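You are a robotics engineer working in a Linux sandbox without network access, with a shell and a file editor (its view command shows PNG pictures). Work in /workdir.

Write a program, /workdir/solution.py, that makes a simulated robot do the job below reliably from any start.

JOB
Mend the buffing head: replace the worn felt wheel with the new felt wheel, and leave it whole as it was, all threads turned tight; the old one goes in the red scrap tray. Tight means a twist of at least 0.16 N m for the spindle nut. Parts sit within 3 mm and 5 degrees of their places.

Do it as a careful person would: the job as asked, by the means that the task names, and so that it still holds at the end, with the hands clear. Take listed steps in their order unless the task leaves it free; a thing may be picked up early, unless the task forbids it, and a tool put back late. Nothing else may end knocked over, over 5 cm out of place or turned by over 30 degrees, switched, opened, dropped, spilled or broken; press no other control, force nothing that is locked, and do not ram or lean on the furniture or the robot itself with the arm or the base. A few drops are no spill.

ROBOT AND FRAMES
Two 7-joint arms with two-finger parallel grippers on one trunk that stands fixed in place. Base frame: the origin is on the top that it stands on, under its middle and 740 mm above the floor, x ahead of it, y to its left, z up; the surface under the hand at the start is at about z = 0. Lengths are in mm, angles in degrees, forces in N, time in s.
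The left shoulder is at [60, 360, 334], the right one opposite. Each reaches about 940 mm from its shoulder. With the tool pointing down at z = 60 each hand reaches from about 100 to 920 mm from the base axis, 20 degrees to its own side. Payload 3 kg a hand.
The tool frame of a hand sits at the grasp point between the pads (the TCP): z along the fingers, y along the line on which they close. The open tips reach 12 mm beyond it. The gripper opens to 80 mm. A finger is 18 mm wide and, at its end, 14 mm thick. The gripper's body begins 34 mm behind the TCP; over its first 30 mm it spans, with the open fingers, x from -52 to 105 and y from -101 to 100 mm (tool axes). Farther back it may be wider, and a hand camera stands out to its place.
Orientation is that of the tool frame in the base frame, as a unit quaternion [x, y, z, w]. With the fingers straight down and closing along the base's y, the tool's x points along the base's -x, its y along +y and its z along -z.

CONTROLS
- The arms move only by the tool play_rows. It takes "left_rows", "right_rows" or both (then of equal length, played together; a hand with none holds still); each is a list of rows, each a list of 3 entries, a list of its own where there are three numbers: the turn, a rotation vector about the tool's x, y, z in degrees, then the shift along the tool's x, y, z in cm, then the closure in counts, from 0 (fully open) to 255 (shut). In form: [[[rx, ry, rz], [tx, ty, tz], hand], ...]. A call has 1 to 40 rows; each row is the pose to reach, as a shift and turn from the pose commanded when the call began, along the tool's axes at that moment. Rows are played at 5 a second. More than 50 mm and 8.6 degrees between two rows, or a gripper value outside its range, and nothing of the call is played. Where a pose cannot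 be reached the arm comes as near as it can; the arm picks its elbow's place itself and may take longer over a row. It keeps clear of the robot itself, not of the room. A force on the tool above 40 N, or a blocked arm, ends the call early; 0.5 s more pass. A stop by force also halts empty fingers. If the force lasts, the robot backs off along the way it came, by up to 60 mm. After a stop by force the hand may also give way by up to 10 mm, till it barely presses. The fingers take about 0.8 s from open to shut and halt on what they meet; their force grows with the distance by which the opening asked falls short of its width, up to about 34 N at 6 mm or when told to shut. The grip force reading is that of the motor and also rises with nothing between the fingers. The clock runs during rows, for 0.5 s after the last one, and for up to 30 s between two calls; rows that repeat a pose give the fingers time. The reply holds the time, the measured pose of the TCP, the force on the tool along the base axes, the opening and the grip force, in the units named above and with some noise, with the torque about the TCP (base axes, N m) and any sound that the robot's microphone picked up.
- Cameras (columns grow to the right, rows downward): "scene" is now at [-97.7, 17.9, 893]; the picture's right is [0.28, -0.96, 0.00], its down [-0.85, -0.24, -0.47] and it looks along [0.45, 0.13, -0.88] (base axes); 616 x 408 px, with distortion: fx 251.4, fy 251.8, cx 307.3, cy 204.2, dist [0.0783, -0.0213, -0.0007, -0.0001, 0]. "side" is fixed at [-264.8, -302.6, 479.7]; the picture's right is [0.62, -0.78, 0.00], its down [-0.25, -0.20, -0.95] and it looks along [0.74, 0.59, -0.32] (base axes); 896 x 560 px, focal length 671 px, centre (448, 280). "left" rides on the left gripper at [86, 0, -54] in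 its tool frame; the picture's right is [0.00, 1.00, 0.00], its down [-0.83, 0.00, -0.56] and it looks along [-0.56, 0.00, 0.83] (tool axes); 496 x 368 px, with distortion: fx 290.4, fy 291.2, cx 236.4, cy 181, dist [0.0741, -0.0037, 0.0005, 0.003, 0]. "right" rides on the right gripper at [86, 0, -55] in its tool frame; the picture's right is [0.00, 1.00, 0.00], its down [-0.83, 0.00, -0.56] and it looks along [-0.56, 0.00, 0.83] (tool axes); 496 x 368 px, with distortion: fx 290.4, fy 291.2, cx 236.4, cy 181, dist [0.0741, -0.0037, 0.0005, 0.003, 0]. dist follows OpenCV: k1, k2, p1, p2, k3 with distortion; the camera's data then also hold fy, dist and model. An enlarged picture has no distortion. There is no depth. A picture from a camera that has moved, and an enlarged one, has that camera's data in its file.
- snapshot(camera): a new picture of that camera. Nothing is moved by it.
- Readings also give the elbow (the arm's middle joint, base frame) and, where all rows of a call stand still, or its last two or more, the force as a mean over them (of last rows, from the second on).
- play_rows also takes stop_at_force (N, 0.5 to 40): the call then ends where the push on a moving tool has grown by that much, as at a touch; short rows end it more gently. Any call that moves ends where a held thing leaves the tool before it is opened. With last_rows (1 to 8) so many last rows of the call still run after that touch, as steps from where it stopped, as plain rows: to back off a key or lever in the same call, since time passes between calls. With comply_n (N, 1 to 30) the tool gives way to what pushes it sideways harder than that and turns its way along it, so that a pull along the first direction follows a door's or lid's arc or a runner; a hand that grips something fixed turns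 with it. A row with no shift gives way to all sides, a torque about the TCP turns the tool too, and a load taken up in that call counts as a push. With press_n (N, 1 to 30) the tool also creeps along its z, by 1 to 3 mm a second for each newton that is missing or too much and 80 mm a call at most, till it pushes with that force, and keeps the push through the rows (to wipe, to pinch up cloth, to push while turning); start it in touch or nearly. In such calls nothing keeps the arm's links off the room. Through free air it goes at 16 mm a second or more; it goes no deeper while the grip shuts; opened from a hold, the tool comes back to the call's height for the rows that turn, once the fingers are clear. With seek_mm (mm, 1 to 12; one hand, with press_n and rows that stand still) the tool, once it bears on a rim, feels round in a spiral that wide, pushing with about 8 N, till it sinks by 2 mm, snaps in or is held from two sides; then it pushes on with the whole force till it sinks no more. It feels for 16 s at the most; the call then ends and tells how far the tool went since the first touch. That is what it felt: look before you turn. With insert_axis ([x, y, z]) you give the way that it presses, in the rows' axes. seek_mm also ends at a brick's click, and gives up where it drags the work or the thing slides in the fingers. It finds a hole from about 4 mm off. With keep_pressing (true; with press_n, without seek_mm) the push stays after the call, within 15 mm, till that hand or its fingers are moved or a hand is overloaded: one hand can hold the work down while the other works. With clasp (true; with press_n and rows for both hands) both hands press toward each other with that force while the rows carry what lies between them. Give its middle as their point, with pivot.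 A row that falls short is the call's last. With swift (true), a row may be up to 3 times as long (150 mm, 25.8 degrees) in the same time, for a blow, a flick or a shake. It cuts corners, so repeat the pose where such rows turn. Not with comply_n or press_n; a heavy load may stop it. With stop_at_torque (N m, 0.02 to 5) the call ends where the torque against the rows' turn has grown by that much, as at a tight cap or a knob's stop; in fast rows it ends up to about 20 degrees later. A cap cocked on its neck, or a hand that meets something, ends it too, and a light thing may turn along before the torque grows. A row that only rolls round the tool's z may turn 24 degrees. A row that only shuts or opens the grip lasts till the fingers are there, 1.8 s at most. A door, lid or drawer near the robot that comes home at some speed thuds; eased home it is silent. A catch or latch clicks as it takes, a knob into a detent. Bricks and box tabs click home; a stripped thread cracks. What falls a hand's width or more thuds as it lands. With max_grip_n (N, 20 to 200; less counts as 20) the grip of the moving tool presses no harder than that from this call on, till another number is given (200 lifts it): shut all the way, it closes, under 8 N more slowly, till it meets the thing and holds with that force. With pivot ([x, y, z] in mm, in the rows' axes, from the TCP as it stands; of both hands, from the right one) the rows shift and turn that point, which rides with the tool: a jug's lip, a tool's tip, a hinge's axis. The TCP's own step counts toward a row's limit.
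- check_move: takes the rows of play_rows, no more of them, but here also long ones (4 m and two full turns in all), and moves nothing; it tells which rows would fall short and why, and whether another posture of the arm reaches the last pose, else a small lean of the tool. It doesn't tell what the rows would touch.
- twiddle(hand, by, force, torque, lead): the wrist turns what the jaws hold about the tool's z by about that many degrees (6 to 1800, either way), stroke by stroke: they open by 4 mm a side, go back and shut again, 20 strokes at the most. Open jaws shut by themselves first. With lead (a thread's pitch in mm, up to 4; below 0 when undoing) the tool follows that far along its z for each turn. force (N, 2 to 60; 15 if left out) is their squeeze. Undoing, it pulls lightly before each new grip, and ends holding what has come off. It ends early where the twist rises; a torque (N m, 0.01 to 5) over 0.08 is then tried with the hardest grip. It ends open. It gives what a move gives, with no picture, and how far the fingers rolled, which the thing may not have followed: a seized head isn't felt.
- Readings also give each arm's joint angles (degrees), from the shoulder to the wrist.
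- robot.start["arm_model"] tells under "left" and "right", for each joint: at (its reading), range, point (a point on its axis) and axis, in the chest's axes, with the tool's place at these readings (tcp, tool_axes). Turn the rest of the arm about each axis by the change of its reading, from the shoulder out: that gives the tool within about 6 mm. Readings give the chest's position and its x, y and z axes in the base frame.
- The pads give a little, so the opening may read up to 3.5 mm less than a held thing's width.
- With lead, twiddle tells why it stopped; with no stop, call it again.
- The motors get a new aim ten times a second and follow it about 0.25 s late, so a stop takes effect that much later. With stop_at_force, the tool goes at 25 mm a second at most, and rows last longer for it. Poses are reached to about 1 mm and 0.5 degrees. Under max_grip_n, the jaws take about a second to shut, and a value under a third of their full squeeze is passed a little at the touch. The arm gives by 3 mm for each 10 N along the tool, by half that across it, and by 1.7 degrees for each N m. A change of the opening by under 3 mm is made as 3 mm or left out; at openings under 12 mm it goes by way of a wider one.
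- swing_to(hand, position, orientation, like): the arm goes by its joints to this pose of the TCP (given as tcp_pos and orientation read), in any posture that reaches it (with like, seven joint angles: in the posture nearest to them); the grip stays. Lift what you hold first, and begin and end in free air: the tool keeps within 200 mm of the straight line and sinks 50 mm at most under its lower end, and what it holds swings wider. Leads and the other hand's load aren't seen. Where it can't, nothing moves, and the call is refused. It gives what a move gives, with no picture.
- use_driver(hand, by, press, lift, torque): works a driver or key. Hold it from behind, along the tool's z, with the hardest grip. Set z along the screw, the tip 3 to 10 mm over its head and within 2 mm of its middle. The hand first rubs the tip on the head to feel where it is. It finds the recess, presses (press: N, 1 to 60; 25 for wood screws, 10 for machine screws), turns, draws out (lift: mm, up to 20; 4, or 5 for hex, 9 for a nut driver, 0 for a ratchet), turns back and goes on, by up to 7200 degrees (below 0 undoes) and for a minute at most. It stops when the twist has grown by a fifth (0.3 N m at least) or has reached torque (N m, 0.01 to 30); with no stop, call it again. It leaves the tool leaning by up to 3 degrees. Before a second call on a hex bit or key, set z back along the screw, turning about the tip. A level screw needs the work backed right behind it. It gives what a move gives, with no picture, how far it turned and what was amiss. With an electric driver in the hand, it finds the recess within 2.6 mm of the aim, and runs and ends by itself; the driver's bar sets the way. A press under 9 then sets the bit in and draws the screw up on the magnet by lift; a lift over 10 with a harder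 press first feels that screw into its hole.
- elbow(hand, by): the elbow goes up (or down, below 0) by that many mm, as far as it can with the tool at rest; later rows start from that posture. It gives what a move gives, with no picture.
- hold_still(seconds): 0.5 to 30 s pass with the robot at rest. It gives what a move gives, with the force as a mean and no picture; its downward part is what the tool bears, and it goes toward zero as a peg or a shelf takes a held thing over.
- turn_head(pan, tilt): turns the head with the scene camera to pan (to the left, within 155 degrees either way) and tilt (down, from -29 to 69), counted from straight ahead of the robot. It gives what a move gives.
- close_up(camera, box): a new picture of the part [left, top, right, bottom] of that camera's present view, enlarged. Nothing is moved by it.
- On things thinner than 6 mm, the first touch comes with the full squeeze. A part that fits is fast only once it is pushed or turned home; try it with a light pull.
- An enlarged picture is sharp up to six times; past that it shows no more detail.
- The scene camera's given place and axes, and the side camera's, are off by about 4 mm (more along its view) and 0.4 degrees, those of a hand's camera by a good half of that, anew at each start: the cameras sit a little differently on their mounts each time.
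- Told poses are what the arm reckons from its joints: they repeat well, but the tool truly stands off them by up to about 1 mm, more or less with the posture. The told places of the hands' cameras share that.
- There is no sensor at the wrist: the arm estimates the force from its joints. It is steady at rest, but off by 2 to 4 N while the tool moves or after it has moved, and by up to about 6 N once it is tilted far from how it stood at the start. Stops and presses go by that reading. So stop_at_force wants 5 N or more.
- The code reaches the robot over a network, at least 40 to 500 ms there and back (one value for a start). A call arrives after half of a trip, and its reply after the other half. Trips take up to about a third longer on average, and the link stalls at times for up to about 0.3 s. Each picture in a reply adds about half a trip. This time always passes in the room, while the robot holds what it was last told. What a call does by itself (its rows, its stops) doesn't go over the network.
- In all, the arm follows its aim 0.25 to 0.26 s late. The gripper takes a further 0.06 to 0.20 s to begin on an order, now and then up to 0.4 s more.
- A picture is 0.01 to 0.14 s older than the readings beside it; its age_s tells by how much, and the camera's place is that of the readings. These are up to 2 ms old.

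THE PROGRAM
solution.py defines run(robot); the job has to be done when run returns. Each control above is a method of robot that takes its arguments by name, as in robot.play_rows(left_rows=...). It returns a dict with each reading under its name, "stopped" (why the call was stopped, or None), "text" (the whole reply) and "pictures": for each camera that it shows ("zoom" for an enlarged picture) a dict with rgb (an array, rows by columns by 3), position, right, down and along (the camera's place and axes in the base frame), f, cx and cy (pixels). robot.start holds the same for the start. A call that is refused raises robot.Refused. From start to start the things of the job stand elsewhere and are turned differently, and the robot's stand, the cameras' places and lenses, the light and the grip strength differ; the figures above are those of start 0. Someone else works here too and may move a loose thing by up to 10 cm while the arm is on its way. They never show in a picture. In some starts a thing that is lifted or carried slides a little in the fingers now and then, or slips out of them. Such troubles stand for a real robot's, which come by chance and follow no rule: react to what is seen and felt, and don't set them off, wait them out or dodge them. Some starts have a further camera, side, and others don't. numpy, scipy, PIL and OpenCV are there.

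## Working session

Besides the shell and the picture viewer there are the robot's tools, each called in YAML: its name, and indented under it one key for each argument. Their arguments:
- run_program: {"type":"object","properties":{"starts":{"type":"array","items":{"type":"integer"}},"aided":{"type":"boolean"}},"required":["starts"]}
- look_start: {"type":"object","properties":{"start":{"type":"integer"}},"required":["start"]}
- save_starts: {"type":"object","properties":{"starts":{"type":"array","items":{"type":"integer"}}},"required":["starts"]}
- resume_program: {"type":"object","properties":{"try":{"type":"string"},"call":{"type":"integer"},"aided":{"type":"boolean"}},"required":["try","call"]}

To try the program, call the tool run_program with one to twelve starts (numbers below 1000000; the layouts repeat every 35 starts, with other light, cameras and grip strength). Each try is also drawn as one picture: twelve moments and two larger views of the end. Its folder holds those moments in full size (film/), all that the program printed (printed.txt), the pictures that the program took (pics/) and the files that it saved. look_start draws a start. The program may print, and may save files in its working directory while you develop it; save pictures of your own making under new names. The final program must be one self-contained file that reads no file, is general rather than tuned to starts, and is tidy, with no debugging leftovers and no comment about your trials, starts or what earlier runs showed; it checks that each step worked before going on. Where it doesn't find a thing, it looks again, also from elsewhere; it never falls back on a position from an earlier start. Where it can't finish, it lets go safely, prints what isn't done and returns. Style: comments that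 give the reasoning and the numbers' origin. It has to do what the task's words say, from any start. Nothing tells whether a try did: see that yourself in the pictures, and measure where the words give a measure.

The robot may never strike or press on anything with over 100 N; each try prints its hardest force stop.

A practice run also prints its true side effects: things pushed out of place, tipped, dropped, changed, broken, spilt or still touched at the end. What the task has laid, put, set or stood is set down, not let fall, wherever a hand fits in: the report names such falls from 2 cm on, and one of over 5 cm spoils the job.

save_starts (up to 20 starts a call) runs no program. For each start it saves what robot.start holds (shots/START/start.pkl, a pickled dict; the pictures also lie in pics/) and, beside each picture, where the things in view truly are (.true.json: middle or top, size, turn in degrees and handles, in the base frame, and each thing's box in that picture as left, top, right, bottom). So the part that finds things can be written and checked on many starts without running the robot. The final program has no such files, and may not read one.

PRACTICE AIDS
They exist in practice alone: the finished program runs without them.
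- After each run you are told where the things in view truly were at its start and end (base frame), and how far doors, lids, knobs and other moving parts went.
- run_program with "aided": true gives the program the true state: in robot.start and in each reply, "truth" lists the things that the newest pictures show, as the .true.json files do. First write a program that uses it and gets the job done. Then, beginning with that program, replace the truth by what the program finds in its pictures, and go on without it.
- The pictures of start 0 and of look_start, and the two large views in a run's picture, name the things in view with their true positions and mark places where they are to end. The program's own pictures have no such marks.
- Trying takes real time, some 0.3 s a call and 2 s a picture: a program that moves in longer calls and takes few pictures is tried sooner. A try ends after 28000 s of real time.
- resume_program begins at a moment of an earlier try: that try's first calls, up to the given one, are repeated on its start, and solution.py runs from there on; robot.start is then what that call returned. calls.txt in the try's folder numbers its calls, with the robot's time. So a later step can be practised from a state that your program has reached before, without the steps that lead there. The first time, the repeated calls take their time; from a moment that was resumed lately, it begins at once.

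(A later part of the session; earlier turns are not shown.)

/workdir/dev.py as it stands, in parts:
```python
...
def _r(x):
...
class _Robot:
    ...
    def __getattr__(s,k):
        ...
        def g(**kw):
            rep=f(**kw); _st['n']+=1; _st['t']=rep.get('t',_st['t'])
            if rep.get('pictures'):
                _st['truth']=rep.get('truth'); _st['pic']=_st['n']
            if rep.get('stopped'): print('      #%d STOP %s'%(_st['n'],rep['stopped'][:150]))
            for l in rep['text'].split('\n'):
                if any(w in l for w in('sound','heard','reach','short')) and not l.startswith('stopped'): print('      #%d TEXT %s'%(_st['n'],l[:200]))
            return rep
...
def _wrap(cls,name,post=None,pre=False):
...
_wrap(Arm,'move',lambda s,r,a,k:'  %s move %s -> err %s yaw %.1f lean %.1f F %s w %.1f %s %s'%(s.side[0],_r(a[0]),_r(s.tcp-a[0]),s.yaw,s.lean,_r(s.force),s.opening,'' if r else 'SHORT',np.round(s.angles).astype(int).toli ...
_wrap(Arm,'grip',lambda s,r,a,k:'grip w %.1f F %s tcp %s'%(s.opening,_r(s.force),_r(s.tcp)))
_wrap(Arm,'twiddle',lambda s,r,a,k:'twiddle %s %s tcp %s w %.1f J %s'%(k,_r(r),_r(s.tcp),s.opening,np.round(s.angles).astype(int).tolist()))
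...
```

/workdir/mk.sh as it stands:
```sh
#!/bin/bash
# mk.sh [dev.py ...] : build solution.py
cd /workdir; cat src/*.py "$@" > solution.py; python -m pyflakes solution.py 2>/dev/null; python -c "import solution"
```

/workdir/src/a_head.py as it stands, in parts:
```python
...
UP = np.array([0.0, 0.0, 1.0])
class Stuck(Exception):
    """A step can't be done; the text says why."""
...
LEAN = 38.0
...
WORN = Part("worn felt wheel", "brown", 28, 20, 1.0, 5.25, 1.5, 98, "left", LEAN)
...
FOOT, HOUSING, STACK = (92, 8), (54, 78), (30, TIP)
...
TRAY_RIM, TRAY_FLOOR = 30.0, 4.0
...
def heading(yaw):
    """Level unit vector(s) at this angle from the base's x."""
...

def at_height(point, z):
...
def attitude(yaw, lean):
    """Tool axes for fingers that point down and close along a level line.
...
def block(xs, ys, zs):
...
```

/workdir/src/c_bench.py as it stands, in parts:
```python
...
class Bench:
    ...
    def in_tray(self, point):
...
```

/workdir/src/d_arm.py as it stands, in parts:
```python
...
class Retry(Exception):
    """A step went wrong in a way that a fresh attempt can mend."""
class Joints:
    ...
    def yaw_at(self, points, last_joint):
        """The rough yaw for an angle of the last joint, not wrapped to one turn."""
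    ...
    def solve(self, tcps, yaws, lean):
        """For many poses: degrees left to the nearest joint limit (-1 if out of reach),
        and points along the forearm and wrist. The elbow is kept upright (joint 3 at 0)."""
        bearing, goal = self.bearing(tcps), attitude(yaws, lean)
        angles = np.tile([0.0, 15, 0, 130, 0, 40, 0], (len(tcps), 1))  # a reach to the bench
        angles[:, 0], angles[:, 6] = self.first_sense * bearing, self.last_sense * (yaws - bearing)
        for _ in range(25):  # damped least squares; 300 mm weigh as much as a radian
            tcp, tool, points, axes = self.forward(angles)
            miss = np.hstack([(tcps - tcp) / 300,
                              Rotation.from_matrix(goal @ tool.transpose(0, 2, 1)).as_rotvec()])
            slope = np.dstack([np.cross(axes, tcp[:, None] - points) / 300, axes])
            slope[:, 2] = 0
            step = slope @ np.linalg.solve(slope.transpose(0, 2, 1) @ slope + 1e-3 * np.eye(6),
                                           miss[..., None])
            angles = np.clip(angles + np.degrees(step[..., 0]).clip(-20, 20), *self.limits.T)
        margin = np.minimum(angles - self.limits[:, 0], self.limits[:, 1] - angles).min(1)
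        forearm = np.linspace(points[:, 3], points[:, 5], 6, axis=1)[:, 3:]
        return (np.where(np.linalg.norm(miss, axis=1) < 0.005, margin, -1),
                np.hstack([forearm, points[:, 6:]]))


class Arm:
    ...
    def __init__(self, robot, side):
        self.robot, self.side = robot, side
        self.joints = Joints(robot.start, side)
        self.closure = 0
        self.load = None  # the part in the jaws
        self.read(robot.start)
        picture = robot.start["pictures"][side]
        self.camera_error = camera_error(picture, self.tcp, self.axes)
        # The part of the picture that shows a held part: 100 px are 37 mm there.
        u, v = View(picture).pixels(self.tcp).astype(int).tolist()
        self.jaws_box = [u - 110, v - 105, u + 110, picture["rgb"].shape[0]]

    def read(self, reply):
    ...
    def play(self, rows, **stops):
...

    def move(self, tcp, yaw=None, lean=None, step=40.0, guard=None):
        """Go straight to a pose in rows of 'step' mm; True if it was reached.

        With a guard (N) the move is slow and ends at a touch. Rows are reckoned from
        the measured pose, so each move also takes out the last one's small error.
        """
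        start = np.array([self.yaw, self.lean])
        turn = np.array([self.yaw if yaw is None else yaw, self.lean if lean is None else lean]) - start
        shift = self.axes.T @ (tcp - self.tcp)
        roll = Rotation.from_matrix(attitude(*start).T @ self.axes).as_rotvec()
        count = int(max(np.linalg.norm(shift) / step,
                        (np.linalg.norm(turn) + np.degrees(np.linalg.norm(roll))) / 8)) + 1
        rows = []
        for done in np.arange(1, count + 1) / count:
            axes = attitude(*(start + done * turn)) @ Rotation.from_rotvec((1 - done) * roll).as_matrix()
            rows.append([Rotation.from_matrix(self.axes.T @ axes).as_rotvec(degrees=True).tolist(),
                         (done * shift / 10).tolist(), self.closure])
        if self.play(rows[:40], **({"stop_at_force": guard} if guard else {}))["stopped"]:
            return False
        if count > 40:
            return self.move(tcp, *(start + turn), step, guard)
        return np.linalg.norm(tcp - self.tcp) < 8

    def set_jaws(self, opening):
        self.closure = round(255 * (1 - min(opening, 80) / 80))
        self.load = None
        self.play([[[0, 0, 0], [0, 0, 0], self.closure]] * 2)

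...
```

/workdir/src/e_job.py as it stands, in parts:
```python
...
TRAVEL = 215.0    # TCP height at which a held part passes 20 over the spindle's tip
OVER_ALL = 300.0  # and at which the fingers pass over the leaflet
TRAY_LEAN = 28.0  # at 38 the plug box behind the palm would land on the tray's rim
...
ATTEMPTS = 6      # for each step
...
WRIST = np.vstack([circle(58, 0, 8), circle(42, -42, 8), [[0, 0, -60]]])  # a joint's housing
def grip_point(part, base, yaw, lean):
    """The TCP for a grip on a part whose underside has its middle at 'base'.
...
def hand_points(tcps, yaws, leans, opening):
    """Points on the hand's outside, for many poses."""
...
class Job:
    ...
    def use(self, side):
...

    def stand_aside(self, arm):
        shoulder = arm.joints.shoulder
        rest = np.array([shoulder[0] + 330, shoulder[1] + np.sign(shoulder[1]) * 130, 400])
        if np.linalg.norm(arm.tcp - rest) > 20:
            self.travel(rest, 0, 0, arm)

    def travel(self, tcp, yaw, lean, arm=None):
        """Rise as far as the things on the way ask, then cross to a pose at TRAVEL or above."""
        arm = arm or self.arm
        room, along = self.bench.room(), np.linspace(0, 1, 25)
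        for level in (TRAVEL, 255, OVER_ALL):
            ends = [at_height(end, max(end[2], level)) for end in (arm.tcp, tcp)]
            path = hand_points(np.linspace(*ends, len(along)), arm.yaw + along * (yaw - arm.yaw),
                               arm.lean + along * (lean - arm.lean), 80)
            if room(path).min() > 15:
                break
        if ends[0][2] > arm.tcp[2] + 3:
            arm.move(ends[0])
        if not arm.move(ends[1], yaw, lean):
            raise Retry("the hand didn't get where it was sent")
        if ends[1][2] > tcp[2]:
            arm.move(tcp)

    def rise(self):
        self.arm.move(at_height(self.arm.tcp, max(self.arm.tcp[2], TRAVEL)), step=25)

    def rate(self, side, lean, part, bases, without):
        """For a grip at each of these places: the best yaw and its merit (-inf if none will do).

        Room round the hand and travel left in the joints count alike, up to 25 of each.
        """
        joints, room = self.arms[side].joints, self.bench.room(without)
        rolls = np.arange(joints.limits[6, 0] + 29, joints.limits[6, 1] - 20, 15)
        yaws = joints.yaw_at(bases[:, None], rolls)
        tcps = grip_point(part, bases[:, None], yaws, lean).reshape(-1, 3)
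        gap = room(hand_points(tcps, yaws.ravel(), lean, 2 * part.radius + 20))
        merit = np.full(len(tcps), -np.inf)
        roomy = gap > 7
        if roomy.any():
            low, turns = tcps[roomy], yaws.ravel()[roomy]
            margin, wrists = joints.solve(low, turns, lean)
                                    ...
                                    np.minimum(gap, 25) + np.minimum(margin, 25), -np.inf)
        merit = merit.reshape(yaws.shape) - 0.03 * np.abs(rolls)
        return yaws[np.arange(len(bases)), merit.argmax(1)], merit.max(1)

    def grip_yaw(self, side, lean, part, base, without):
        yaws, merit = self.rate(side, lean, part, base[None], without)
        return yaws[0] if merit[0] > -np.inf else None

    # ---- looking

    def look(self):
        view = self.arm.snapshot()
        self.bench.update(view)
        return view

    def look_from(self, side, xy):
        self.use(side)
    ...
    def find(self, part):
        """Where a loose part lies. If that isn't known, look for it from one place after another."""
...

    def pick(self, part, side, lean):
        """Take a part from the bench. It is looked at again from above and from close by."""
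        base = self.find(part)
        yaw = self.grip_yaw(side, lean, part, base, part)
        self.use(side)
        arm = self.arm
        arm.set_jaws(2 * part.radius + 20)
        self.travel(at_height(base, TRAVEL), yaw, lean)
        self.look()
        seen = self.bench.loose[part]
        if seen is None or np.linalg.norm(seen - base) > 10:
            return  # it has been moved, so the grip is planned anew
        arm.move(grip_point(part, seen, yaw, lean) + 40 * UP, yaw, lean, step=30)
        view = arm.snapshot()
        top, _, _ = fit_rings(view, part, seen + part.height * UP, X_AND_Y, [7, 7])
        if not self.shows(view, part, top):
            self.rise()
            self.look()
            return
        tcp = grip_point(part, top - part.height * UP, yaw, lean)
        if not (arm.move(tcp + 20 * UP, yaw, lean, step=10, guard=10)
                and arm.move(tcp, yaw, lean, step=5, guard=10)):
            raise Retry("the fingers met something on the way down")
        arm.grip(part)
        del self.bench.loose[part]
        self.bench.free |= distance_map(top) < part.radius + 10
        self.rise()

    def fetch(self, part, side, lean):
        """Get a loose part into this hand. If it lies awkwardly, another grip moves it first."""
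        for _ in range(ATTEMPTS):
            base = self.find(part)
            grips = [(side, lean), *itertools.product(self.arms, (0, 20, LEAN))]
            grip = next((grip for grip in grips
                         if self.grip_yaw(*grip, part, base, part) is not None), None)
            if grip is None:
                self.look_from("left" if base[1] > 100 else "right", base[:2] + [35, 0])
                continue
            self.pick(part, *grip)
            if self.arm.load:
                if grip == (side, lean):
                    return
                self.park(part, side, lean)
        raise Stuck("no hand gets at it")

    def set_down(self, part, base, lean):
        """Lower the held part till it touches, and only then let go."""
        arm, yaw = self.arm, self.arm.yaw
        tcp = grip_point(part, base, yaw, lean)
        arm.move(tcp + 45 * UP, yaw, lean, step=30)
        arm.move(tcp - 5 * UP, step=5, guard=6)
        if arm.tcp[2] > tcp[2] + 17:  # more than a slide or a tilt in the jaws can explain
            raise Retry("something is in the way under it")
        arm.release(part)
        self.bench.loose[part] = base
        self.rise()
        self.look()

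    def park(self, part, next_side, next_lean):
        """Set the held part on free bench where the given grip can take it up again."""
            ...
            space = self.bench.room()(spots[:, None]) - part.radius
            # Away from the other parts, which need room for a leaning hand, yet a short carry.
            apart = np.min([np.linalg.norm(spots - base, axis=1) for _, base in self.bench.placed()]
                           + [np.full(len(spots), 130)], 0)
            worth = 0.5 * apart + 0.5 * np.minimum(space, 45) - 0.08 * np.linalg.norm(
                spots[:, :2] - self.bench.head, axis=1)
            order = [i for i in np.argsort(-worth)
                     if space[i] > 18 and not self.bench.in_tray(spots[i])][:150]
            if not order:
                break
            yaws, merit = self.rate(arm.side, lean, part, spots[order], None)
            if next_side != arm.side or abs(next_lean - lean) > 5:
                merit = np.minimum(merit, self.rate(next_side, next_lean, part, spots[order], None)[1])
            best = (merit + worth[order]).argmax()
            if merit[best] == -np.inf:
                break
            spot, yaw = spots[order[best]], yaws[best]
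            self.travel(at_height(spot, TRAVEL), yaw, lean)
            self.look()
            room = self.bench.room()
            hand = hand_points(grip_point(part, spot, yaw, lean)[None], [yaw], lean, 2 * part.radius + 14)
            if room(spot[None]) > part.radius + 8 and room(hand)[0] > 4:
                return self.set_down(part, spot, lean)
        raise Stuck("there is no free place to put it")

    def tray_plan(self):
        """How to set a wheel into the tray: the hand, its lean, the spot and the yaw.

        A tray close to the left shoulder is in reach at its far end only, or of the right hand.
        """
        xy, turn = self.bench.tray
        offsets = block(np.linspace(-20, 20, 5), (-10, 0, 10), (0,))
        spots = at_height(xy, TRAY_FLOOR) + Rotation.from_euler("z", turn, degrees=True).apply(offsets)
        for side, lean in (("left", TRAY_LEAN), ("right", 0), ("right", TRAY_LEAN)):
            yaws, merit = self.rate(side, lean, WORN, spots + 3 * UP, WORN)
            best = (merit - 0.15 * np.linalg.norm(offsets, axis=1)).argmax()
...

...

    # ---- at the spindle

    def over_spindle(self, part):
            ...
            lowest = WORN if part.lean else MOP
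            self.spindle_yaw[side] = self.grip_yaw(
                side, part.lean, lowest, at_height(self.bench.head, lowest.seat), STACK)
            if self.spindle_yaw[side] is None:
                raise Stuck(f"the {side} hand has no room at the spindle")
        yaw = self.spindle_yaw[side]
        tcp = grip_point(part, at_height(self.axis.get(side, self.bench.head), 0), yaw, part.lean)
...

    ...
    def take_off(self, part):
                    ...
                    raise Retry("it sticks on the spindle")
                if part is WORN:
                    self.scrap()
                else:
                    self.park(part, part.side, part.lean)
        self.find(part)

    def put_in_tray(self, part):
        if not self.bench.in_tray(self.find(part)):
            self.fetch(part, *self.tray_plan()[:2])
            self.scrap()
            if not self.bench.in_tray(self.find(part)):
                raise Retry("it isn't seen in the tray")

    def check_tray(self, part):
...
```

```bash
cd /workdir && python - <<'E'
p='src/d_arm.py'; s=open(p).read()
s=s.replace('''        """For many poses: degrees left to the nearest joint limit (-1 if out of reach),
        and points along the forearm and wrist. The elbow is kept upright (joint 3 at 0)."""''','''        """For many poses: degrees left to the nearest joint limit (or minus the mm it falls short),
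        and points along the forearm and wrist. The elbow is kept upright (joint 3 at 0)."""''')
s=s.replace('''        return (np.where(np.linalg.norm(miss, axis=1) < 0.005, margin, -1),
                np.hstack([forearm, points[:, 6:]]))''','''        return margin - 300 * np.linalg.norm(miss, axis=1), np.hstack([forearm, points[:, 6:]])''')
s=s.replace('''        self.load = None  # the part in the jaws
''','''        self.load = None  # the part in the jaws
        # Idle, it waits ahead of its shoulder and outward, about where it starts.
        shoulder = self.joints.shoulder
        self.rest = np.array([shoulder[0] + 330, shoulder[1] + np.sign(shoulder[1]) * 130, 400])
''')
a=s.index('    def move(self'); b=s.index('    def set_jaws')
s=s[:a]+'''    def row(self, tcp, axes):
        """A pose as a row. Reckoned from the measured pose, it takes out the last move's error."""
        return [Rotation.from_matrix(self.axes.T @ axes).as_rotvec(degrees=True).tolist(),
                (self.axes.T @ (tcp - self.tcp) / 10).tolist(), self.closure]

    def move(self, tcp, yaw=None, lean=None, step=40.0, guard=None):
        """Go straight to a pose in rows of 'step' mm; True if it was reached.

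        With a guard (N) the move is slow and ends at a touch.
        """
        start = np.array([self.yaw, self.lean])
        turn = np.array([self.yaw if yaw is None else yaw, self.lean if lean is None else lean]) - start
        shift = tcp - self.tcp
        roll = Rotation.from_matrix(attitude(*start).T @ self.axes).as_rotvec()
        count = int(max(np.linalg.norm(shift) / step,
                        (np.linalg.norm(turn) + np.degrees(np.linalg.norm(roll))) / 7)) + 1
        poses = [(self.tcp + done * shift,
                  attitude(*(start + done * turn)) @ Rotation.from_rotvec((1 - done) * roll).as_matrix())
                 for done in np.arange(1, count + 1) / count]
        for first in range(0, count, 40):  # a call takes 40 rows
            batch = poses[first:first + 40]
            reply = self.play([self.row(*pose) for pose in batch],
                              **({"stop_at_force": guard} if guard else {}))
            if (reply["stopped"] or np.linalg.norm(batch[-1][0] - self.tcp) > 5
                    or np.linalg.norm(batch[-1][1] - self.axes) > 0.06):  # 2.4 degrees
                return False
        return True

    def reaches(self, route):
        """Whether the arm can follow these poses without meeting a limit or the robot itself."""
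        rows, last = [], np.array([*self.tcp, self.yaw, self.lean])
        for tcp, yaw, lean in route:
            poses = np.linspace(last, [*tcp, yaw, lean], 4)[1:]  # no row turns by over 180
            rows += [self.row(pose[:3], attitude(*pose[3:])) for pose in poses]
            last = poses[-1]
        return "fall short" not in self.robot.check_move(**{self.side + "_rows": rows})["text"]

    def raise_elbow(self):
        """Long turns of the wrist swing the elbow out, where the plans don't expect it."""
        if abs(self.angles[2]) > 40:
            self.read(self.robot.elbow(hand=self.side, by=400))

'''+s[b:]
open(p,'w').write(s)

p='src/e_job.py'; s=open(p).read()
a=s.index('    def stand_aside'); b=s.index('    # ---- looking')
s=s[:a]+'''    def stand_aside(self, arm):
        if np.linalg.norm(arm.tcp - arm.rest) > 20:
            self.travel(arm.rest, 0, 0, arm)

    def route(self, tcp, yaw, lean, arm):
        """Poses that rise as far as the things on the way ask, cross, and come down to a pose."""
        room, along = self.bench.room(), np.linspace(0, 1, 25)
        for level in (TRAVEL, 255, OVER_ALL):
            ends = [at_height(end, max(end[2], level)) for end in (arm.tcp, tcp)]
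            path = hand_points(np.linspace(*ends, len(along)), arm.yaw + along * (yaw - arm.yaw),
                               arm.lean + along * (lean - arm.lean), 80)
            if room(path).min() > 15:
                break
        return ([(ends[0], arm.yaw, arm.lean)] * bool(ends[0][2] > arm.tcp[2] + 3)
                + [(ends[1], yaw, lean)] + [(tcp, yaw, lean)] * bool(ends[1][2] > tcp[2]))

    def travel(self, tcp, yaw, lean, arm=None):
        arm = arm or self.arm
        for pose in self.route(tcp, yaw, lean, arm):
            if not arm.move(*pose):
                raise Retry("the hand didn't get where it was sent")
        arm.raise_elbow()

    def rise(self):
        self.arm.move(at_height(self.arm.tcp, max(self.arm.tcp[2], TRAVEL)), step=25)

    def rate(self, side, lean, part, bases, without):
        """For a grip at each of these places: yaws, and their merits (-inf where it won't do).

        Room round the hand and travel left in the joints count alike, up to 25 of each.
        """
        joints, room = self.arms[side].joints, self.bench.room(without)
        rolls = np.arange(joints.limits[6, 0] + 29, joints.limits[6, 1] - 20, 15)
        yaws = joints.yaw_at(bases[:, None], rolls)
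        tcps = grip_point(part, bases[:, None], yaws, lean).reshape(-1, 3)
        gap = room(hand_points(tcps, yaws.ravel(), lean, 2 * part.radius + 20))
        merit = np.full(len(tcps), -np.inf)
        roomy = gap > 7
        if roomy.any():
            low, turns = tcps[roomy], yaws.ravel()[roomy]
            margin, wrists = joints.solve(low, turns, lean)
            high = np.column_stack([low[:, :2], np.full(len(low), TRAVEL)])
            margin = np.minimum(margin, joints.solve(high, turns, lean)[0])
            gap = np.minimum(gap[roomy], room((wrists[:, :, None] + WRIST).reshape(len(low), -1, 3)))
            # The real arm gains about 15 mm over this model by swinging its elbow.
            merit[roomy] = np.where((margin > -15) & (gap > 7),
                                    np.minimum(gap, 25) + np.minimum(margin, 25), -np.inf)
        # Two arms need about 240 between a hand and the other one's shoulder or hand.
        other = next(arm for arm in self.arms.values() if arm.side != side)
        apart = np.min([np.linalg.norm(bases[:, :2] - point[:2], axis=1)
                        for point in (other.joints.shoulder, other.rest)], 0)
        return yaws, merit.reshape(yaws.shape) - 0.03 * np.abs(rolls) + np.minimum(apart - 260, 0)[:, None]

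    def choose(self, side, lean, part, bases, without, worth=0.0):
        """The best of these places and its yaw for a grip, as the robot confirms; else None."""
        yaws, merit = self.rate(side, lean, part, bases, without)
        merit += np.reshape(worth, (-1, 1))
        for _ in range(12):
            best = np.unravel_index(merit.argmax(), merit.shape)
            if merit[best] == -np.inf:
                break
            self.use(side)
            base, yaw = bases[best[0]], yaws[best]
            tcp = grip_point(part, base, yaw, lean)
            route = self.route(at_height(tcp, TRAVEL), yaw, lean, self.arm)
            if self.arm.reaches(route + [(tcp, yaw, lean), route[-1]]):
                return base, yaw
            merit[np.linalg.norm(bases - base, axis=1) < 50] -= 5  # its neighbours may fail alike
            merit[best] = -np.inf
        return None

'''+s[b:]
s=s.replace('''    def pick(self, part, side, lean):
        """Take a part from the bench. It is looked at again from above and from close by."""
        base = self.find(part)
        yaw = self.grip_yaw(side, lean, part, base, part)
        self.use(side)
        arm = self.arm
''','''    def pick(self, part, base, yaw, lean):
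        """Take a part from the bench. It is looked at again from above and from close by."""
        arm = self.arm
''')
a=s.index('    def fetch'); b=s.index('    def set_down')
s=s[:a]+'''    def fetch(self, part, side, lean):
        """Get a loose part into this hand. If it lies awkwardly, another grip moves it first."""
        for _ in range(ATTEMPTS):
            base = self.find(part)
            for grip in dict.fromkeys([(side, lean), *itertools.product(self.arms, (0, 20, LEAN))]):
                plan = self.choose(*grip, part, base[None], part)
                if plan:
                    self.pick(part, *plan, grip[1])
                    break
            else:  # the map may be out of date there
                self.look_from("left" if base[1] > 100 else "right", base[:2] + [35, 0])
            if self.arm.load:
                if grip == (side, lean):
                    return
                self.park(part, side, lean)
        raise Stuck("no hand gets at it")

'''+s[b:]
a=s.index('            if not order:'); b=s.index('            self.travel(at_height(spot, TRAVEL), yaw, lean)\n            self.look()\n            room')
s=s[:a]+'''            spots, worth = spots[order], worth[order]
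            if order and (next_side != arm.side or abs(next_lean - lean) > 5):
                worth += 2 * self.rate(next_side, next_lean, part, spots, None)[1].max(1)
            plan = order and self.choose(arm.side, lean, part, spots, None, worth)
            if not plan:
                break
            spot, yaw = plan
'''+s[b:]
a=s.index('    def tray_plan'); b=s.index('    # ---- at the spindle')
s=s[:a]+'''    def tray_spots(self):
        """Places for a wheel on the tray's floor, and their worth: the middle is best."""
        xy, turn = self.bench.tray
        offsets = block(np.linspace(-20, 20, 5), (-10, 0, 10), (0,))
        turned = Rotation.from_euler("z", turn, degrees=True).apply(offsets)
        return at_height(xy, TRAY_FLOOR) + turned, -0.15 * np.linalg.norm(offsets, axis=1)

    def scrap(self):
        """Set the held wheel into the tray. False if this hand can't reach in."""
        arm = self.arm
        lean = min(arm.lean, TRAY_LEAN)
        for _ in range(ATTEMPTS):
            spots, worth = self.tray_spots()
            plan = self.choose(arm.side, lean, WORN, spots + 3 * UP, None, worth)
            if not plan:
                return False
            spot, yaw = at_height(plan[0], TRAY_FLOOR), plan[1]
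            # Stop 90 short, so that the wheel doesn't hide the tray from the camera.
            before = self.bench.tray[0]
            self.travel(at_height(spot + 90 * heading(yaw) * (lean > 10), TRAVEL), yaw, lean)
            self.look()
            if np.linalg.norm(self.bench.tray[0] - before) < 5:
                self.travel(at_height(spot, TRAVEL), yaw, lean)
                self.set_down(WORN, spot, lean)
                return True
        raise Stuck("the tray doesn't stay put")

'''+s[b:]
s=s.replace('''            self.spindle_yaw[side] = self.grip_yaw(
                side, part.lean, lowest, at_height(self.bench.head, lowest.seat), STACK)
            if self.spindle_yaw[side] is None:
                raise Stuck(f"the {side} hand has no room at the spindle")
''','''            plan = self.choose(side, part.lean, lowest, at_height(self.bench.head, lowest.seat)[None], STACK)
            if not plan:
                raise Stuck(f"the {side} hand has no room at the spindle")
            self.spindle_yaw[side] = plan[1]
''')
s=s.replace('''                if part is WORN:
                    self.scrap()
                else:
                    self.park(part, part.side, part.lean)
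''','''                if part is not WORN:
                    self.park(part, part.side, part.lean)
                elif not self.scrap():
                    self.park(part, "right", 0)
''')
s=s.replace('''        if not self.bench.in_tray(self.find(part)):
            self.fetch(part, *self.tray_plan()[:2])
            self.scrap()
            if not self.bench.in_tray(self.find(part)):
                raise Retry("it isn't seen in the tray")
''','''        """A tray close to the left shoulder may be in reach of the right hand only."""
        if not self.bench.in_tray(self.find(part)):
            spots, worth = self.tray_spots()
            grips = [("left", TRAY_LEAN), ("right", 0), ("right", TRAY_LEAN)]
            grip = next((grip for grip in grips
                         if self.choose(*grip, part, spots + 3 * UP, part, worth)), None)
            if grip is None:
                raise Stuck("no hand reaches into the tray")
            self.fetch(part, *grip)
            if not (self.scrap() and self.bench.in_tray(self.find(part))):
                raise Retry("it isn't seen in the tray")
''')
open(p,'w').write(s)
s=open('dev.py').read()
s=s.replace("if any(w in l for w in('sound','heard','reach','short'))","if l!='every row is in reach' and any(w in l for w in('sound','heard','reach','short'))")
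s=s.replace("_wrap(Arm,'grip'","_wrap(Job,'choose',lambda s,r,a,k:'choose %s -> %s'%(_r(a[:3]),_r(r)))\n_wrap(Arm,'grip'")
open('dev.py','w').write(s)
E
./mk.sh dev.py; sed -n '/def park/,/def tray_spots/p' src/e_job.py
```

```text
    def park(self, part, next_side, next_lean):
        """Set the held part on free bench where the given grip can take it up again."""
        arm = self.arm
        lean = arm.lean
        for _ in range(ATTEMPTS):
            spots = np.insert(GRID[::12, ::12].reshape(-1, 2), 2, 0, axis=1)
            space = self.bench.room()(spots[:, None]) - part.radius
            # Away from the other parts, which need room for a leaning hand, yet a short carry.
            apart = np.min([np.linalg.norm(spots - base, axis=1) for _, base in self.bench.placed()]
                           + [np.full(len(spots), 130)], 0)
            worth = 0.5 * apart + 0.5 * np.minimum(space, 45) - 0.08 * np.linalg.norm(
                spots[:, :2] - self.bench.head, axis=1)
            order = [i for i in np.argsort(-worth)
                     if space[i] > 18 and not self.bench.in_tray(spots[i])][:150]
            spots, worth = spots[order], worth[order]
            if order and (next_side != arm.side or abs(next_lean - lean) > 5):
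                worth += 2 * self.rate(next_side, next_lean, part, spots, None)[1].max(1)
            plan = order and self.choose(arm.side, lean, part, spots, None, worth)
            if not plan:
                break
            spot, yaw = plan
            self.travel(at_height(spot, TRAVEL), yaw, lean)
            self.look()
            room = self.bench.room()
            hand = hand_points(grip_point(part, spot, yaw, lean)[None], [yaw], lean, 2 * part.radius + 14)
            if room(spot[None]) > part.radius + 8 and room(hand)[0] > 4:
                return self.set_down(part, spot, lean)
        raise Stuck("there is no free place to put it")

    def tray_spots(self):
```

run_program:
  starts: [1,3,17,28]
  aided: true

```text
start 1: the program ran to its end; ended at 686 s after 259 calls; force stops 0; side effects: none; picture: runs/015_start1/film.png
truly, at the start (base frame, mm): new felt wheel middle [273.0, 8.0, 10.0], turned 54.0 degrees; spacer collar middle [365.0, 210.0, 126.0], turned -90.0 degrees; cotton mop middle [365.0, 210.0, 143.0], turned -90.0 degrees; clamping flange middle [365.0, 210.0, 157.0], turned -90.0 degrees; spindle nut middle [365.0, 210.0, 169.0], turned -90.0 degrees; worn felt wheel middle [365.0, 210.0, 108.0], turned -90.0 degrees; red scrap tray top [221.0, 274.0, 4.0], turned -104.0 degrees; buffing head leaflet middle [582.0, 107.0, 133.0], turned -95.0 degrees
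truly, at the end (base frame, mm): new felt wheel middle [365.0, 210.0, 108.0], turned 86.0 degrees; spacer collar middle [365.0, 210.0, 126.0], turned -97.0 degrees; cotton mop middle [365.0, 210.0, 143.0], turned -102.0 degrees; clamping flange middle [365.0, 210.0, 157.0], turned -166.0 degrees; spindle nut middle [365.0, 210.0, 169.0], turned 177.0 degrees; worn felt wheel middle [223.0, 274.0, 14.0], turned -77.0 degrees; red scrap tray top [221.0, 274.0, 4.0], turned -104.0 degrees; sunglasses leaflet middle [629.0, -480.0, 133.0], turned -90.0 degrees; lens rest middle [355.0, -680.0, 12.0], turned -90.0 degrees; black sunglass front middle [355.0, -265.0, 24.0], turned -90.0 degrees; brown sunglass front middle [429.0, -265.0, 24.0], turned -90.0 degrees
 r move [365.4, 209.4, 180.0] -> err [0.2, 0.1, 0.3] yaw 61.7 lean 0.2 F [-0.8, 1.1, -1.0] w 50.9  
   #242 twiddle {'by': 1800, 'lead': 1.25, 'torque': 0.27} {'stopped': None, 't': 643.7, 'fingers rolled': 1030.0, 'strokes': 7} tcp [365.2, 209.9, 177.7] w 47.5 J [89, 30, -30, 105, 19, 49, 119]
   #243   r move [365.2, 209.9, 215.0] -> err [-0.6, -0.3, -0.1] yaw -69.2 lean 0.6 F [-0.8, 0.7, -1.5] w 47.5  [92, 28, -34, 104, 19, 54, 119]
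   #244   r move [365.4, 209.4, 215.0] -> err [0.8, 0.1, 0.2] yaw 62.3 lean 0.4 F [-0.4, 0.9, 0.5] w 47.5  [72, 24, -12, 103, 6, 53, -4]
   #246 FIT nut dof1 from [365.4, 209.4, 184.8] -> [365.4, 209.4, 177.4] pitch 0.0 contrast 0.61 shows True | truth ([365.0, 210.0, 169.0], 0)
   #247   r move [365.4, 209.4, 196.4] -> err [-0.2, 0.4, 0.2] yaw 61.6 lean 0.0 F [-0.2, 1.3, -0.1] w 51.7  
   #248   r move [365.4, 209.4, 176.4] -> err [0.1, 0.3, -0.3] yaw 61.6 lean -0.3 F [-2.1, 0.6, 0.6] w 51.7  
      #249 STOP the twist at the wrist rose to the torque asked for
   #249 twiddle {'by': 1800, 'lead': 1.25, 'torque': 0.27} {'stopped': 'the twist at the wrist rose to the torque asked for', 't': 668.8, 'fingers rolled': 87.0, 'strokes': 3} tcp [365.4, 209.9, 175.7] w 48.6 J [76, 28, -16, 105, 10, 48, 44]
   #250   r move [365.4, 209.9, 215.0] -> err [-0.4, -0.5, -0.5] yaw 11.6 lean -0.0 F [-1.5, 1.3, -1.7] w 48.6  [76, 25, -16, 104, 9, 53, 45]
   #251   r move [365.4, 209.4, 215.0] -> err [0.6, 0.6, 0.6] yaw 62.3 lean 0.1 F [-0.5, 0.2, -0.2] w 48.6  [68, 24, -7, 103, 4, 53, -3]
   #253 FIT nut dof1 from [365.4, 209.4, 184.8] -> [365.4, 209.4, 177.0] pitch 0.0 contrast 0.63 shows True | truth ([365.0, 210.0, 169.0], 0)
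#253 t=673 put_in_tray ['worn']
#253 t=673 look_from ['left', [330, 120]]
   #254   r move [389.8, -490.0, 400.0] -> err [3.0, -0.9, 0.0] yaw 0.2 lean 0.1 F [-1.2, 3.2, -1.3] w 51.7  [27, -48, -37, 141, -27, 81, 4]
   #255   l move [330.0, 120.0, 330.0] -> err [-1.1, -0.6, 0.7] yaw 0.1 lean 35.2 F [2.7, -2.2, 1.9] w 43.7  [-105, 18, 140, 134, 10, 89, 36]
      #256 TEXT left hand out of reach, approached as far as the arm can: row 1
   #257 look: tray [[221.2, 273.6], 76.61] {'worn': [223.6, 273.8, 4.0]}
The new wheel is on, the nut is tight and the worn wheel lies in the tray.
   #258   l move [390.0, 490.0, 400.0] -> err [1.4, -0.3, 0.0] yaw -0.2 lean -0.0 F [1.5, -0.7, 0.7] w 43.7  [-138, 59, 134, 140, -38, 89, 15]
      #259 TEXT left hand out of reach, approached as far as the arm can: row 1
END t=686 calls=259

start 3: the program ran to its end; ended at 677 s after 245 calls; force stops 0; side effects: none; picture: runs/015_start3/film.png
truly, at the start (base frame, mm): new felt wheel middle [221.0, 169.0, 10.0], turned 82.0 degrees; spacer collar middle [365.0, 210.0, 126.0], turned -90.0 degrees; cotton mop middle [365.0, 210.0, 143.0], turned -90.0 degrees; clamping flange middle [365.0, 210.0, 157.0], turned -90.0 degrees; spindle nut middle [365.0, 210.0, 169.0], turned -90.0 degrees; worn felt wheel middle [365.0, 210.0, 108.0], turned -90.0 degrees; red scrap tray top [357.0, 416.0, 4.0], turned -66.0 degrees; red scrap tray middle [357.0, 416.0, 15.0], turned -66.0 degrees; buffing head leaflet middle [597.0, 219.0, 133.0], turned -94.0 degrees
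truly, at the end (base frame, mm): new felt wheel middle [365.0, 210.0, 108.0], turned 152.0 degrees; spacer collar middle [365.0, 210.0, 126.0], turned -90.0 degrees; cotton mop middle [365.0, 210.0, 143.0], turned -73.0 degrees; clamping flange middle [365.0, 210.0, 157.0], turned -90.0 degrees; spindle nut middle [365.0, 210.0, 169.0], turned 172.0 degrees; worn felt wheel middle [367.0, 420.0, 14.0], turned -53.0 degrees; red scrap tray top [357.0, 416.0, 4.0], turned -66.0 degrees; sunglasses leaflet middle [629.0, -480.0, 133.0], turned -90.0 degrees; red scrap tray middle [357.0, 416.0, 15.0], turned -66.0 degrees; lens rest middle [355.0, -680.0, 12.0], turned -90.0 degrees; black sunglass front middle [355.0, -265.0, 24.0], turned -90.0 degrees; brown sunglass front middle [429.0, -265.0, 24.0], turned -90.0 degrees
truth ([365.0, 210.0, 173.0], 0)
   #228   r move [365.1, 208.9, 199.9] -> err [-0.2, 0.1, -0.4] yaw 61.8 lean -0.0 F [-0.7, -0.4, 1.6] w 50.9  
   #229   r move [365.1, 208.9, 179.9] -> err [0.3, 0.1, -0.6] yaw 61.8 lean -0.0 F [-1.4, 0.1, 0.8] w 50.9  
   #230 twiddle {'by': 1800, 'lead': 1.25, 'torque': 0.27} {'stopped': None, 't': 625.2, 'fingers rolled': 1000.0, 'strokes': 7} tcp [364.8, 209.9, 176.0] w 47.7 J [58, 27, 5, 105, -3, 47, 103]
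   #231   r move [364.8, 209.9, 215.0] -> err [-0.4, -0.3, 0.1] yaw -39.0 lean 0.2 F [-1.6, 0.4, -0.6] w 47.7  [57, 24, 5, 104, -2, 53, 102]
   #232   r move [365.1, 208.9, 215.0] -> err [0.5, 0.2, 0.0] yaw 61.8 lean 0.1 F [-1.2, -1.0, -0.5] w 47.7  [43, 25, 21, 103, -11, 53, 7]
   #234 FIT nut dof1 from [365.1, 208.9, 184.8] -> [365.1, 208.9, 177.3] pitch 0.0 contrast 0.56 shows True | truth ([365.0, 210.0, 170.0], 0)
   #235   r move [365.1, 208.9, 196.3] -> err [0.3, 0.3, 0.2] yaw 61.8 lean 0.2 F [-0.3, -0.9, -0.9] w 51.5  
   #236   r move [365.1, 208.9, 176.3] -> err [-0.3, -0.1, -0.1] yaw 61.3 lean -0.1 F [-0.2, 1.4, 0.4] w 51.5  
      #237 STOP the twist at the wrist rose to the torque asked for
   #237 twiddle {'by': 1800, 'lead': 1.25, 'torque': 0.27} {'stopped': 'the twist at the wrist rose to the torque asked for', 't': 660.9, 'fingers rolled': 154.0, 'strokes': 4} tcp [364.7, 210.2, 175.8] w 48.6 J [34, 31, 32, 104, -20, 50, -51]
   #238   r move [364.7, 210.2, 215.0] -> err [0.3, 0.4, 0.4] yaw 125.9 lean -0.4 F [0.4, 0.7, -0.5] w 48.6  [32, 28, 33, 103, -18, 54, -53]
   #239   r move [365.1, 208.9, 215.0] -> err [-0.2, 0.1, -0.7] yaw 61.8 lean -0.1 F [-0.3, -0.8, 0.4] w 48.6  [41, 25, 23, 104, -12, 53, 8]
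   #241 FIT nut dof1 from [365.1, 208.9, 184.8] -> [365.1, 208.9, 177.1] pitch 0.0 contrast 0.58 shows True | truth ([365.0, 210.0, 169.0], 0)
#241 t=666 put_in_tray ['worn']
#241 t=666 look_from ['left', [330, 120]]
   #242   r move [389.9, -490.0, 400.0] -> err [-1.0, 0.0, 2.6] yaw 0.0 lean -0.1 F [0.2, 0.1, 1.3] w 51.5  [-1, -39, -17, 143, -10, 75, -11]
   #243   l move [330.0, 120.0, 330.0] -> err [0.3, 0.6, 0.6] yaw -0.1 lean 35.2 F [-1.3, -0.1, -0.1] w 44.0  [10, -14, 20, 132, 21, 93, 23]
   #244 look: tray [[358.4, 411.7], 112.89] {'worn': [367.2, 422.2, 4.0]}
The new wheel is on, the nut is tight and the worn wheel lies in the tray.
   #245   l move [390.1, 490.0, 400.0] -> err [-1.9, 0.4, 0.1] yaw -0.1 lean -0.1 F [-1.4, -0.8, 0.3] w 44.0  [-8, -38, -11, 144, -7, 74, -15]
END t=677 calls=245

start 17: the program ran to its end; ended at 237 s after 46 calls; force stops 0; side effects: none; picture: runs/015_start17/film.png
truly, at the start (base frame, mm): new felt wheel middle [276.0, 122.0, 10.0], turned 137.0 degrees; spacer collar middle [265.0, 260.0, 126.0], turned -90.0 degrees; cotton mop middle [265.0, 260.0, 143.0], turned -90.0 degrees; clamping flange middle [265.0, 260.0, 157.0], turned -90.0 degrees; spindle nut middle [265.0, 260.0, 169.0], turned -90.0 degrees; worn felt wheel middle [265.0, 260.0, 108.0], turned -90.0 degrees; red scrap tray top [131.0, 160.0, 4.0], turned 34.0 degrees; buffing head leaflet middle [467.0, 383.0, 133.0], turned -81.0 degrees
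truly, at the end (base frame, mm): new felt wheel middle [276.0, 122.0, 10.0], turned 137.0 degrees; spacer collar middle [265.0, 260.0, 126.0], turned -90.0 degrees; cotton mop middle [265.0, 260.0, 143.0], turned -90.0 degrees; clamping flange middle [265.0, 260.0, 157.0], turned -90.0 degrees; spindle nut middle [265.0, 260.0, 177.0], turned 28.0 degrees; worn felt wheel middle [265.0, 260.0, 108.0], turned -90.0 degrees; red scrap tray top [131.0, 160.0, 4.0], turned 34.0 degrees; buffing head leaflet middle [467.0, 383.0, 133.0], turned -81.0 degrees; sunglasses leaflet middle [529.0, -430.0, 133.0], turned -90.0 degrees; lens rest middle [255.0, -630.0, 12.0], turned -90.0 degrees; black right-hand plug-in temple middle [336.0, -788.0, 79.0], turned -90.0 degrees
11, 12 (row 6: joint 2, 7 at its end (1 is at the shoulder); short by 36.0 mm and 98.0 degrees; another posture of the arm reaches the last pose)
      #35 TEXT right hand would fall short: row 6, 7, 8, 9, 10, 11, 12, 13, 14, 15 (row 6: joint 7 at its end (1 is at the shoulder); short by 45.0 mm and 136.0 degrees; another posture of the arm reaches the last p
      #36 TEXT right hand would fall short: row 6, 7, 8, 9, 10, 11, 12 (row 6: joint 2, 7 at its end (1 is at the shoulder); short by 33.0 mm and 116.0 degrees; another posture of the arm reaches the last pose)
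      #37 TEXT right hand would fall short: row 6, 7, 8, 9, 10, 11, 12 (row 6: joint 2, 7 at its end (1 is at the shoulder); short by 35.0 mm and 112.0 degrees; another posture of the arm reaches the last pose)
      #38 TEXT right hand would fall short: row 6, 7, 8, 9, 10, 11, 12 (row 6: joint 7 at its end (1 is at the shoulder); short by 41.0 mm and 102.0 degrees; another posture of the arm reaches the last pose)
      #39 TEXT right hand would fall short: row 6, 7, 8, 9, 10, 11, 12 (row 6: joint 2, 7 at its end (1 is at the shoulder); short by 41.0 mm and 98.0 degrees; another posture of the arm reaches the last pose)
      #40 TEXT right hand would fall short: row 6, 7, 8, 9, 10, 11, 12 (row 6: joint 1, 7 at its end (1 is at the shoulder); short by 33.0 mm and 130.0 degrees; another posture of the arm reaches the last pose)
   #40 choose ['right', 0.0, 'nut'] -> None
Stopped at the spindle nut: there is no free place to put it.
Not done: take off the spindle nut; take off the clamping flange; take off the cotton mop; take off the spacer collar; take off the worn felt wheel; scrap the worn felt wheel; fit the new felt wheel; fit the spacer collar; fit the cotton mop; fit the clamping flange; fit the spindle nut; check on the worn felt wheel.
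      #41 STOP stopped in row 7 (right hand): the force on the tool changed by as much as was asked; the commanded pose now lies on the row's line, as far along as t
   #41   r move [265.1, 259.6, 9.0] -> err [0.1, 0.2, 173.6] yaw 291.8 lean -0.0 F [0.8, 0.8, 0.7] w 31.1 SHORT 
   #43   r move [265.2, 259.8, 215.0] -> err [-0.2, -0.2, 0.5] yaw 291.8 lean 0.0 F [0.8, 0.1, -0.2] w 45.1  [21, 43, 62, 100, -42, 64, -195]
   #45   r move [390.0, -490.0, 400.0] -> err [0.7, -0.4, 0.1] yaw 0.6 lean -0.5 F [0.3, 1.1, -2.0] w 45.1  [-140, 57, 136, 141, -36, 88, 13]
      #46 TEXT right hand out of reach, approached as far as the arm can: row 1
END t=237 calls=46

start 28: the program ran to its end; ended at 713 s after 267 calls; force stops 0; side effects: none; picture: runs/015_start28/film.png
truly, at the start (base frame, mm): new felt wheel middle [331.0, -25.0, 10.0], turned 21.0 degrees; spacer collar middle [365.0, 210.0, 126.0], turned -90.0 degrees; cotton mop middle [365.0, 210.0, 143.0], turned -90.0 degrees; clamping flange middle [365.0, 210.0, 157.0], turned -90.0 degrees; spindle nut middle [365.0, 210.0, 169.0], turned -90.0 degrees; worn felt wheel middle [365.0, 210.0, 108.0], turned -90.0 degrees; red scrap tray top [242.0, 321.0, 4.0], turned -121.0 degrees; buffing head leaflet middle [613.0, 159.0, 133.0], turned -87.0 degrees
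truly, at the end (base frame, mm): new felt wheel middle [365.0, 210.0, 108.0], turned 78.0 degrees; spacer collar middle [365.0, 210.0, 126.0], turned -101.0 degrees; cotton mop middle [365.0, 210.0, 143.0], turned -109.0 degrees; clamping flange middle [365.0, 210.0, 157.0], turned -104.0 degrees; spindle nut middle [365.0, 210.0, 169.0], turned -176.0 degrees; worn felt wheel middle [252.0, 316.0, 14.0], turned -92.0 degrees; red scrap tray top [242.0, 321.0, 4.0], turned -121.0 degrees; sunglasses leaflet middle [629.0, -480.0, 133.0], turned -90.0 degrees; lens rest middle [355.0, -680.0, 12.0], turned -90.0 degrees; black sunglass front middle [355.0, -265.0, 24.0], turned -90.0 degrees; brown sunglass front middle [429.0, -265.0, 24.0], turned -90.0 degrees
rue | truth ([365.0, 210.0, 173.0], 0)
   #250   r move [365.0, 209.1, 199.8] -> err [0.2, 0.2, -0.1] yaw 61.8 lean 0.2 F [0.1, 0.7, -0.7] w 51.3  
   #251   r move [365.0, 209.1, 179.8] -> err [0.1, 0.2, -0.0] yaw 61.8 lean -0.4 F [-0.2, -0.4, -0.5] w 51.3  
   #252 twiddle {'by': 1800, 'lead': 1.25, 'torque': 0.27} {'stopped': None, 't': 662.2, 'fingers rolled': 1000.0, 'strokes': 7} tcp [364.8, 209.2, 176.5] w 48.1 J [57, 27, 5, 105, -4, 48, 103]
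   #253   r move [364.8, 209.2, 215.0] -> err [0.2, -0.4, 1.0] yaw -38.1 lean -0.5 F [0.0, 0.2, -1.1] w 48.1  [57, 24, 6, 104, -3, 53, 102]
   #254   r move [365.0, 209.1, 215.0] -> err [-0.2, 0.0, -1.0] yaw 61.8 lean 0.0 F [-0.9, 0.6, -0.3] w 48.1  [43, 25, 21, 104, -11, 53, 7]
   #256 FIT nut dof1 from [365.0, 209.1, 184.8] -> [365.0, 209.1, 177.1] pitch 0.0 contrast 0.57 shows True | truth ([365.0, 210.0, 170.0], 0)
   #257   r move [365.0, 209.1, 196.1] -> err [0.0, 0.0, -0.1] yaw 61.8 lean 0.1 F [0.3, -1.3, 0.2] w 51.1  
   #258   r move [365.0, 209.1, 176.1] -> err [0.1, 0.3, 0.1] yaw 61.8 lean -0.1 F [0.6, 0.1, 1.1] w 51.1  
      #259 STOP the twist at the wrist rose to the torque asked for
   #259 twiddle {'by': 1800, 'lead': 1.25, 'torque': 0.27} {'stopped': 'the twist at the wrist rose to the torque asked for', 't': 696.9, 'fingers rolled': 154.0, 'strokes': 4} tcp [364.7, 209.2, 176.3] w 47.6 J [32, 32, 33, 104, -22, 51, -60]
   #260   r move [364.7, 209.2, 215.0] -> err [0.4, -0.1, -0.2] yaw 135.7 lean 0.5 F [0.4, 0.7, 0.3] w 47.6  [31, 28, 35, 103, -20, 55, -61]
   #261   r move [365.0, 209.1, 215.0] -> err [0.0, 0.4, -0.2] yaw 61.8 lean 0.3 F [-0.3, 0.0, 0.7] w 47.6  [41, 26, 23, 103, -12, 54, 8]
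   #263 FIT nut dof1 from [365.0, 209.1, 184.8] -> [365.0, 209.1, 177.2] pitch 0.0 contrast 0.59 shows True | truth ([365.0, 210.0, 169.0], 0)
#263 t=702 put_in_tray ['worn']
#263 t=702 look_from ['left', [330, 120]]
   #264   r move [389.8, -489.9, 400.0] -> err [-0.1, -0.8, -1.8] yaw 0.1 lean -0.1 F [-0.3, 0.1, -0.7] w 51.8  [-2, -39, -16, 143, -10, 74, -12]
   #265   l move [330.0, 120.0, 330.0] -> err [-0.4, 0.7, -0.1] yaw -0.1 lean 34.9 F [-0.1, 1.7, -5.0] w 43.7  [6, -15, 24, 133, 22, 93, 22]
   #266 look: tray [[242.1, 319.9], 59.04] {'worn': [252.2, 316.0, 4.0]}
The new wheel is on, the nut is tight and the worn wheel lies in the tray.
   #267   l move [389.8, 490.1, 400.0] -> err [-0.2, -0.4, 1.1] yaw -0.1 lean 0.1 F [-0.3, 3.3, -3.3] w 43.7  [-12, -38, -7, 143, -5, 74, -17]
END t=713 calls=267
```

```bash
cd /workdir; ls runs | tail -5
```

```text
014_start28
015_start1
015_start17
015_start28
015_start3
```

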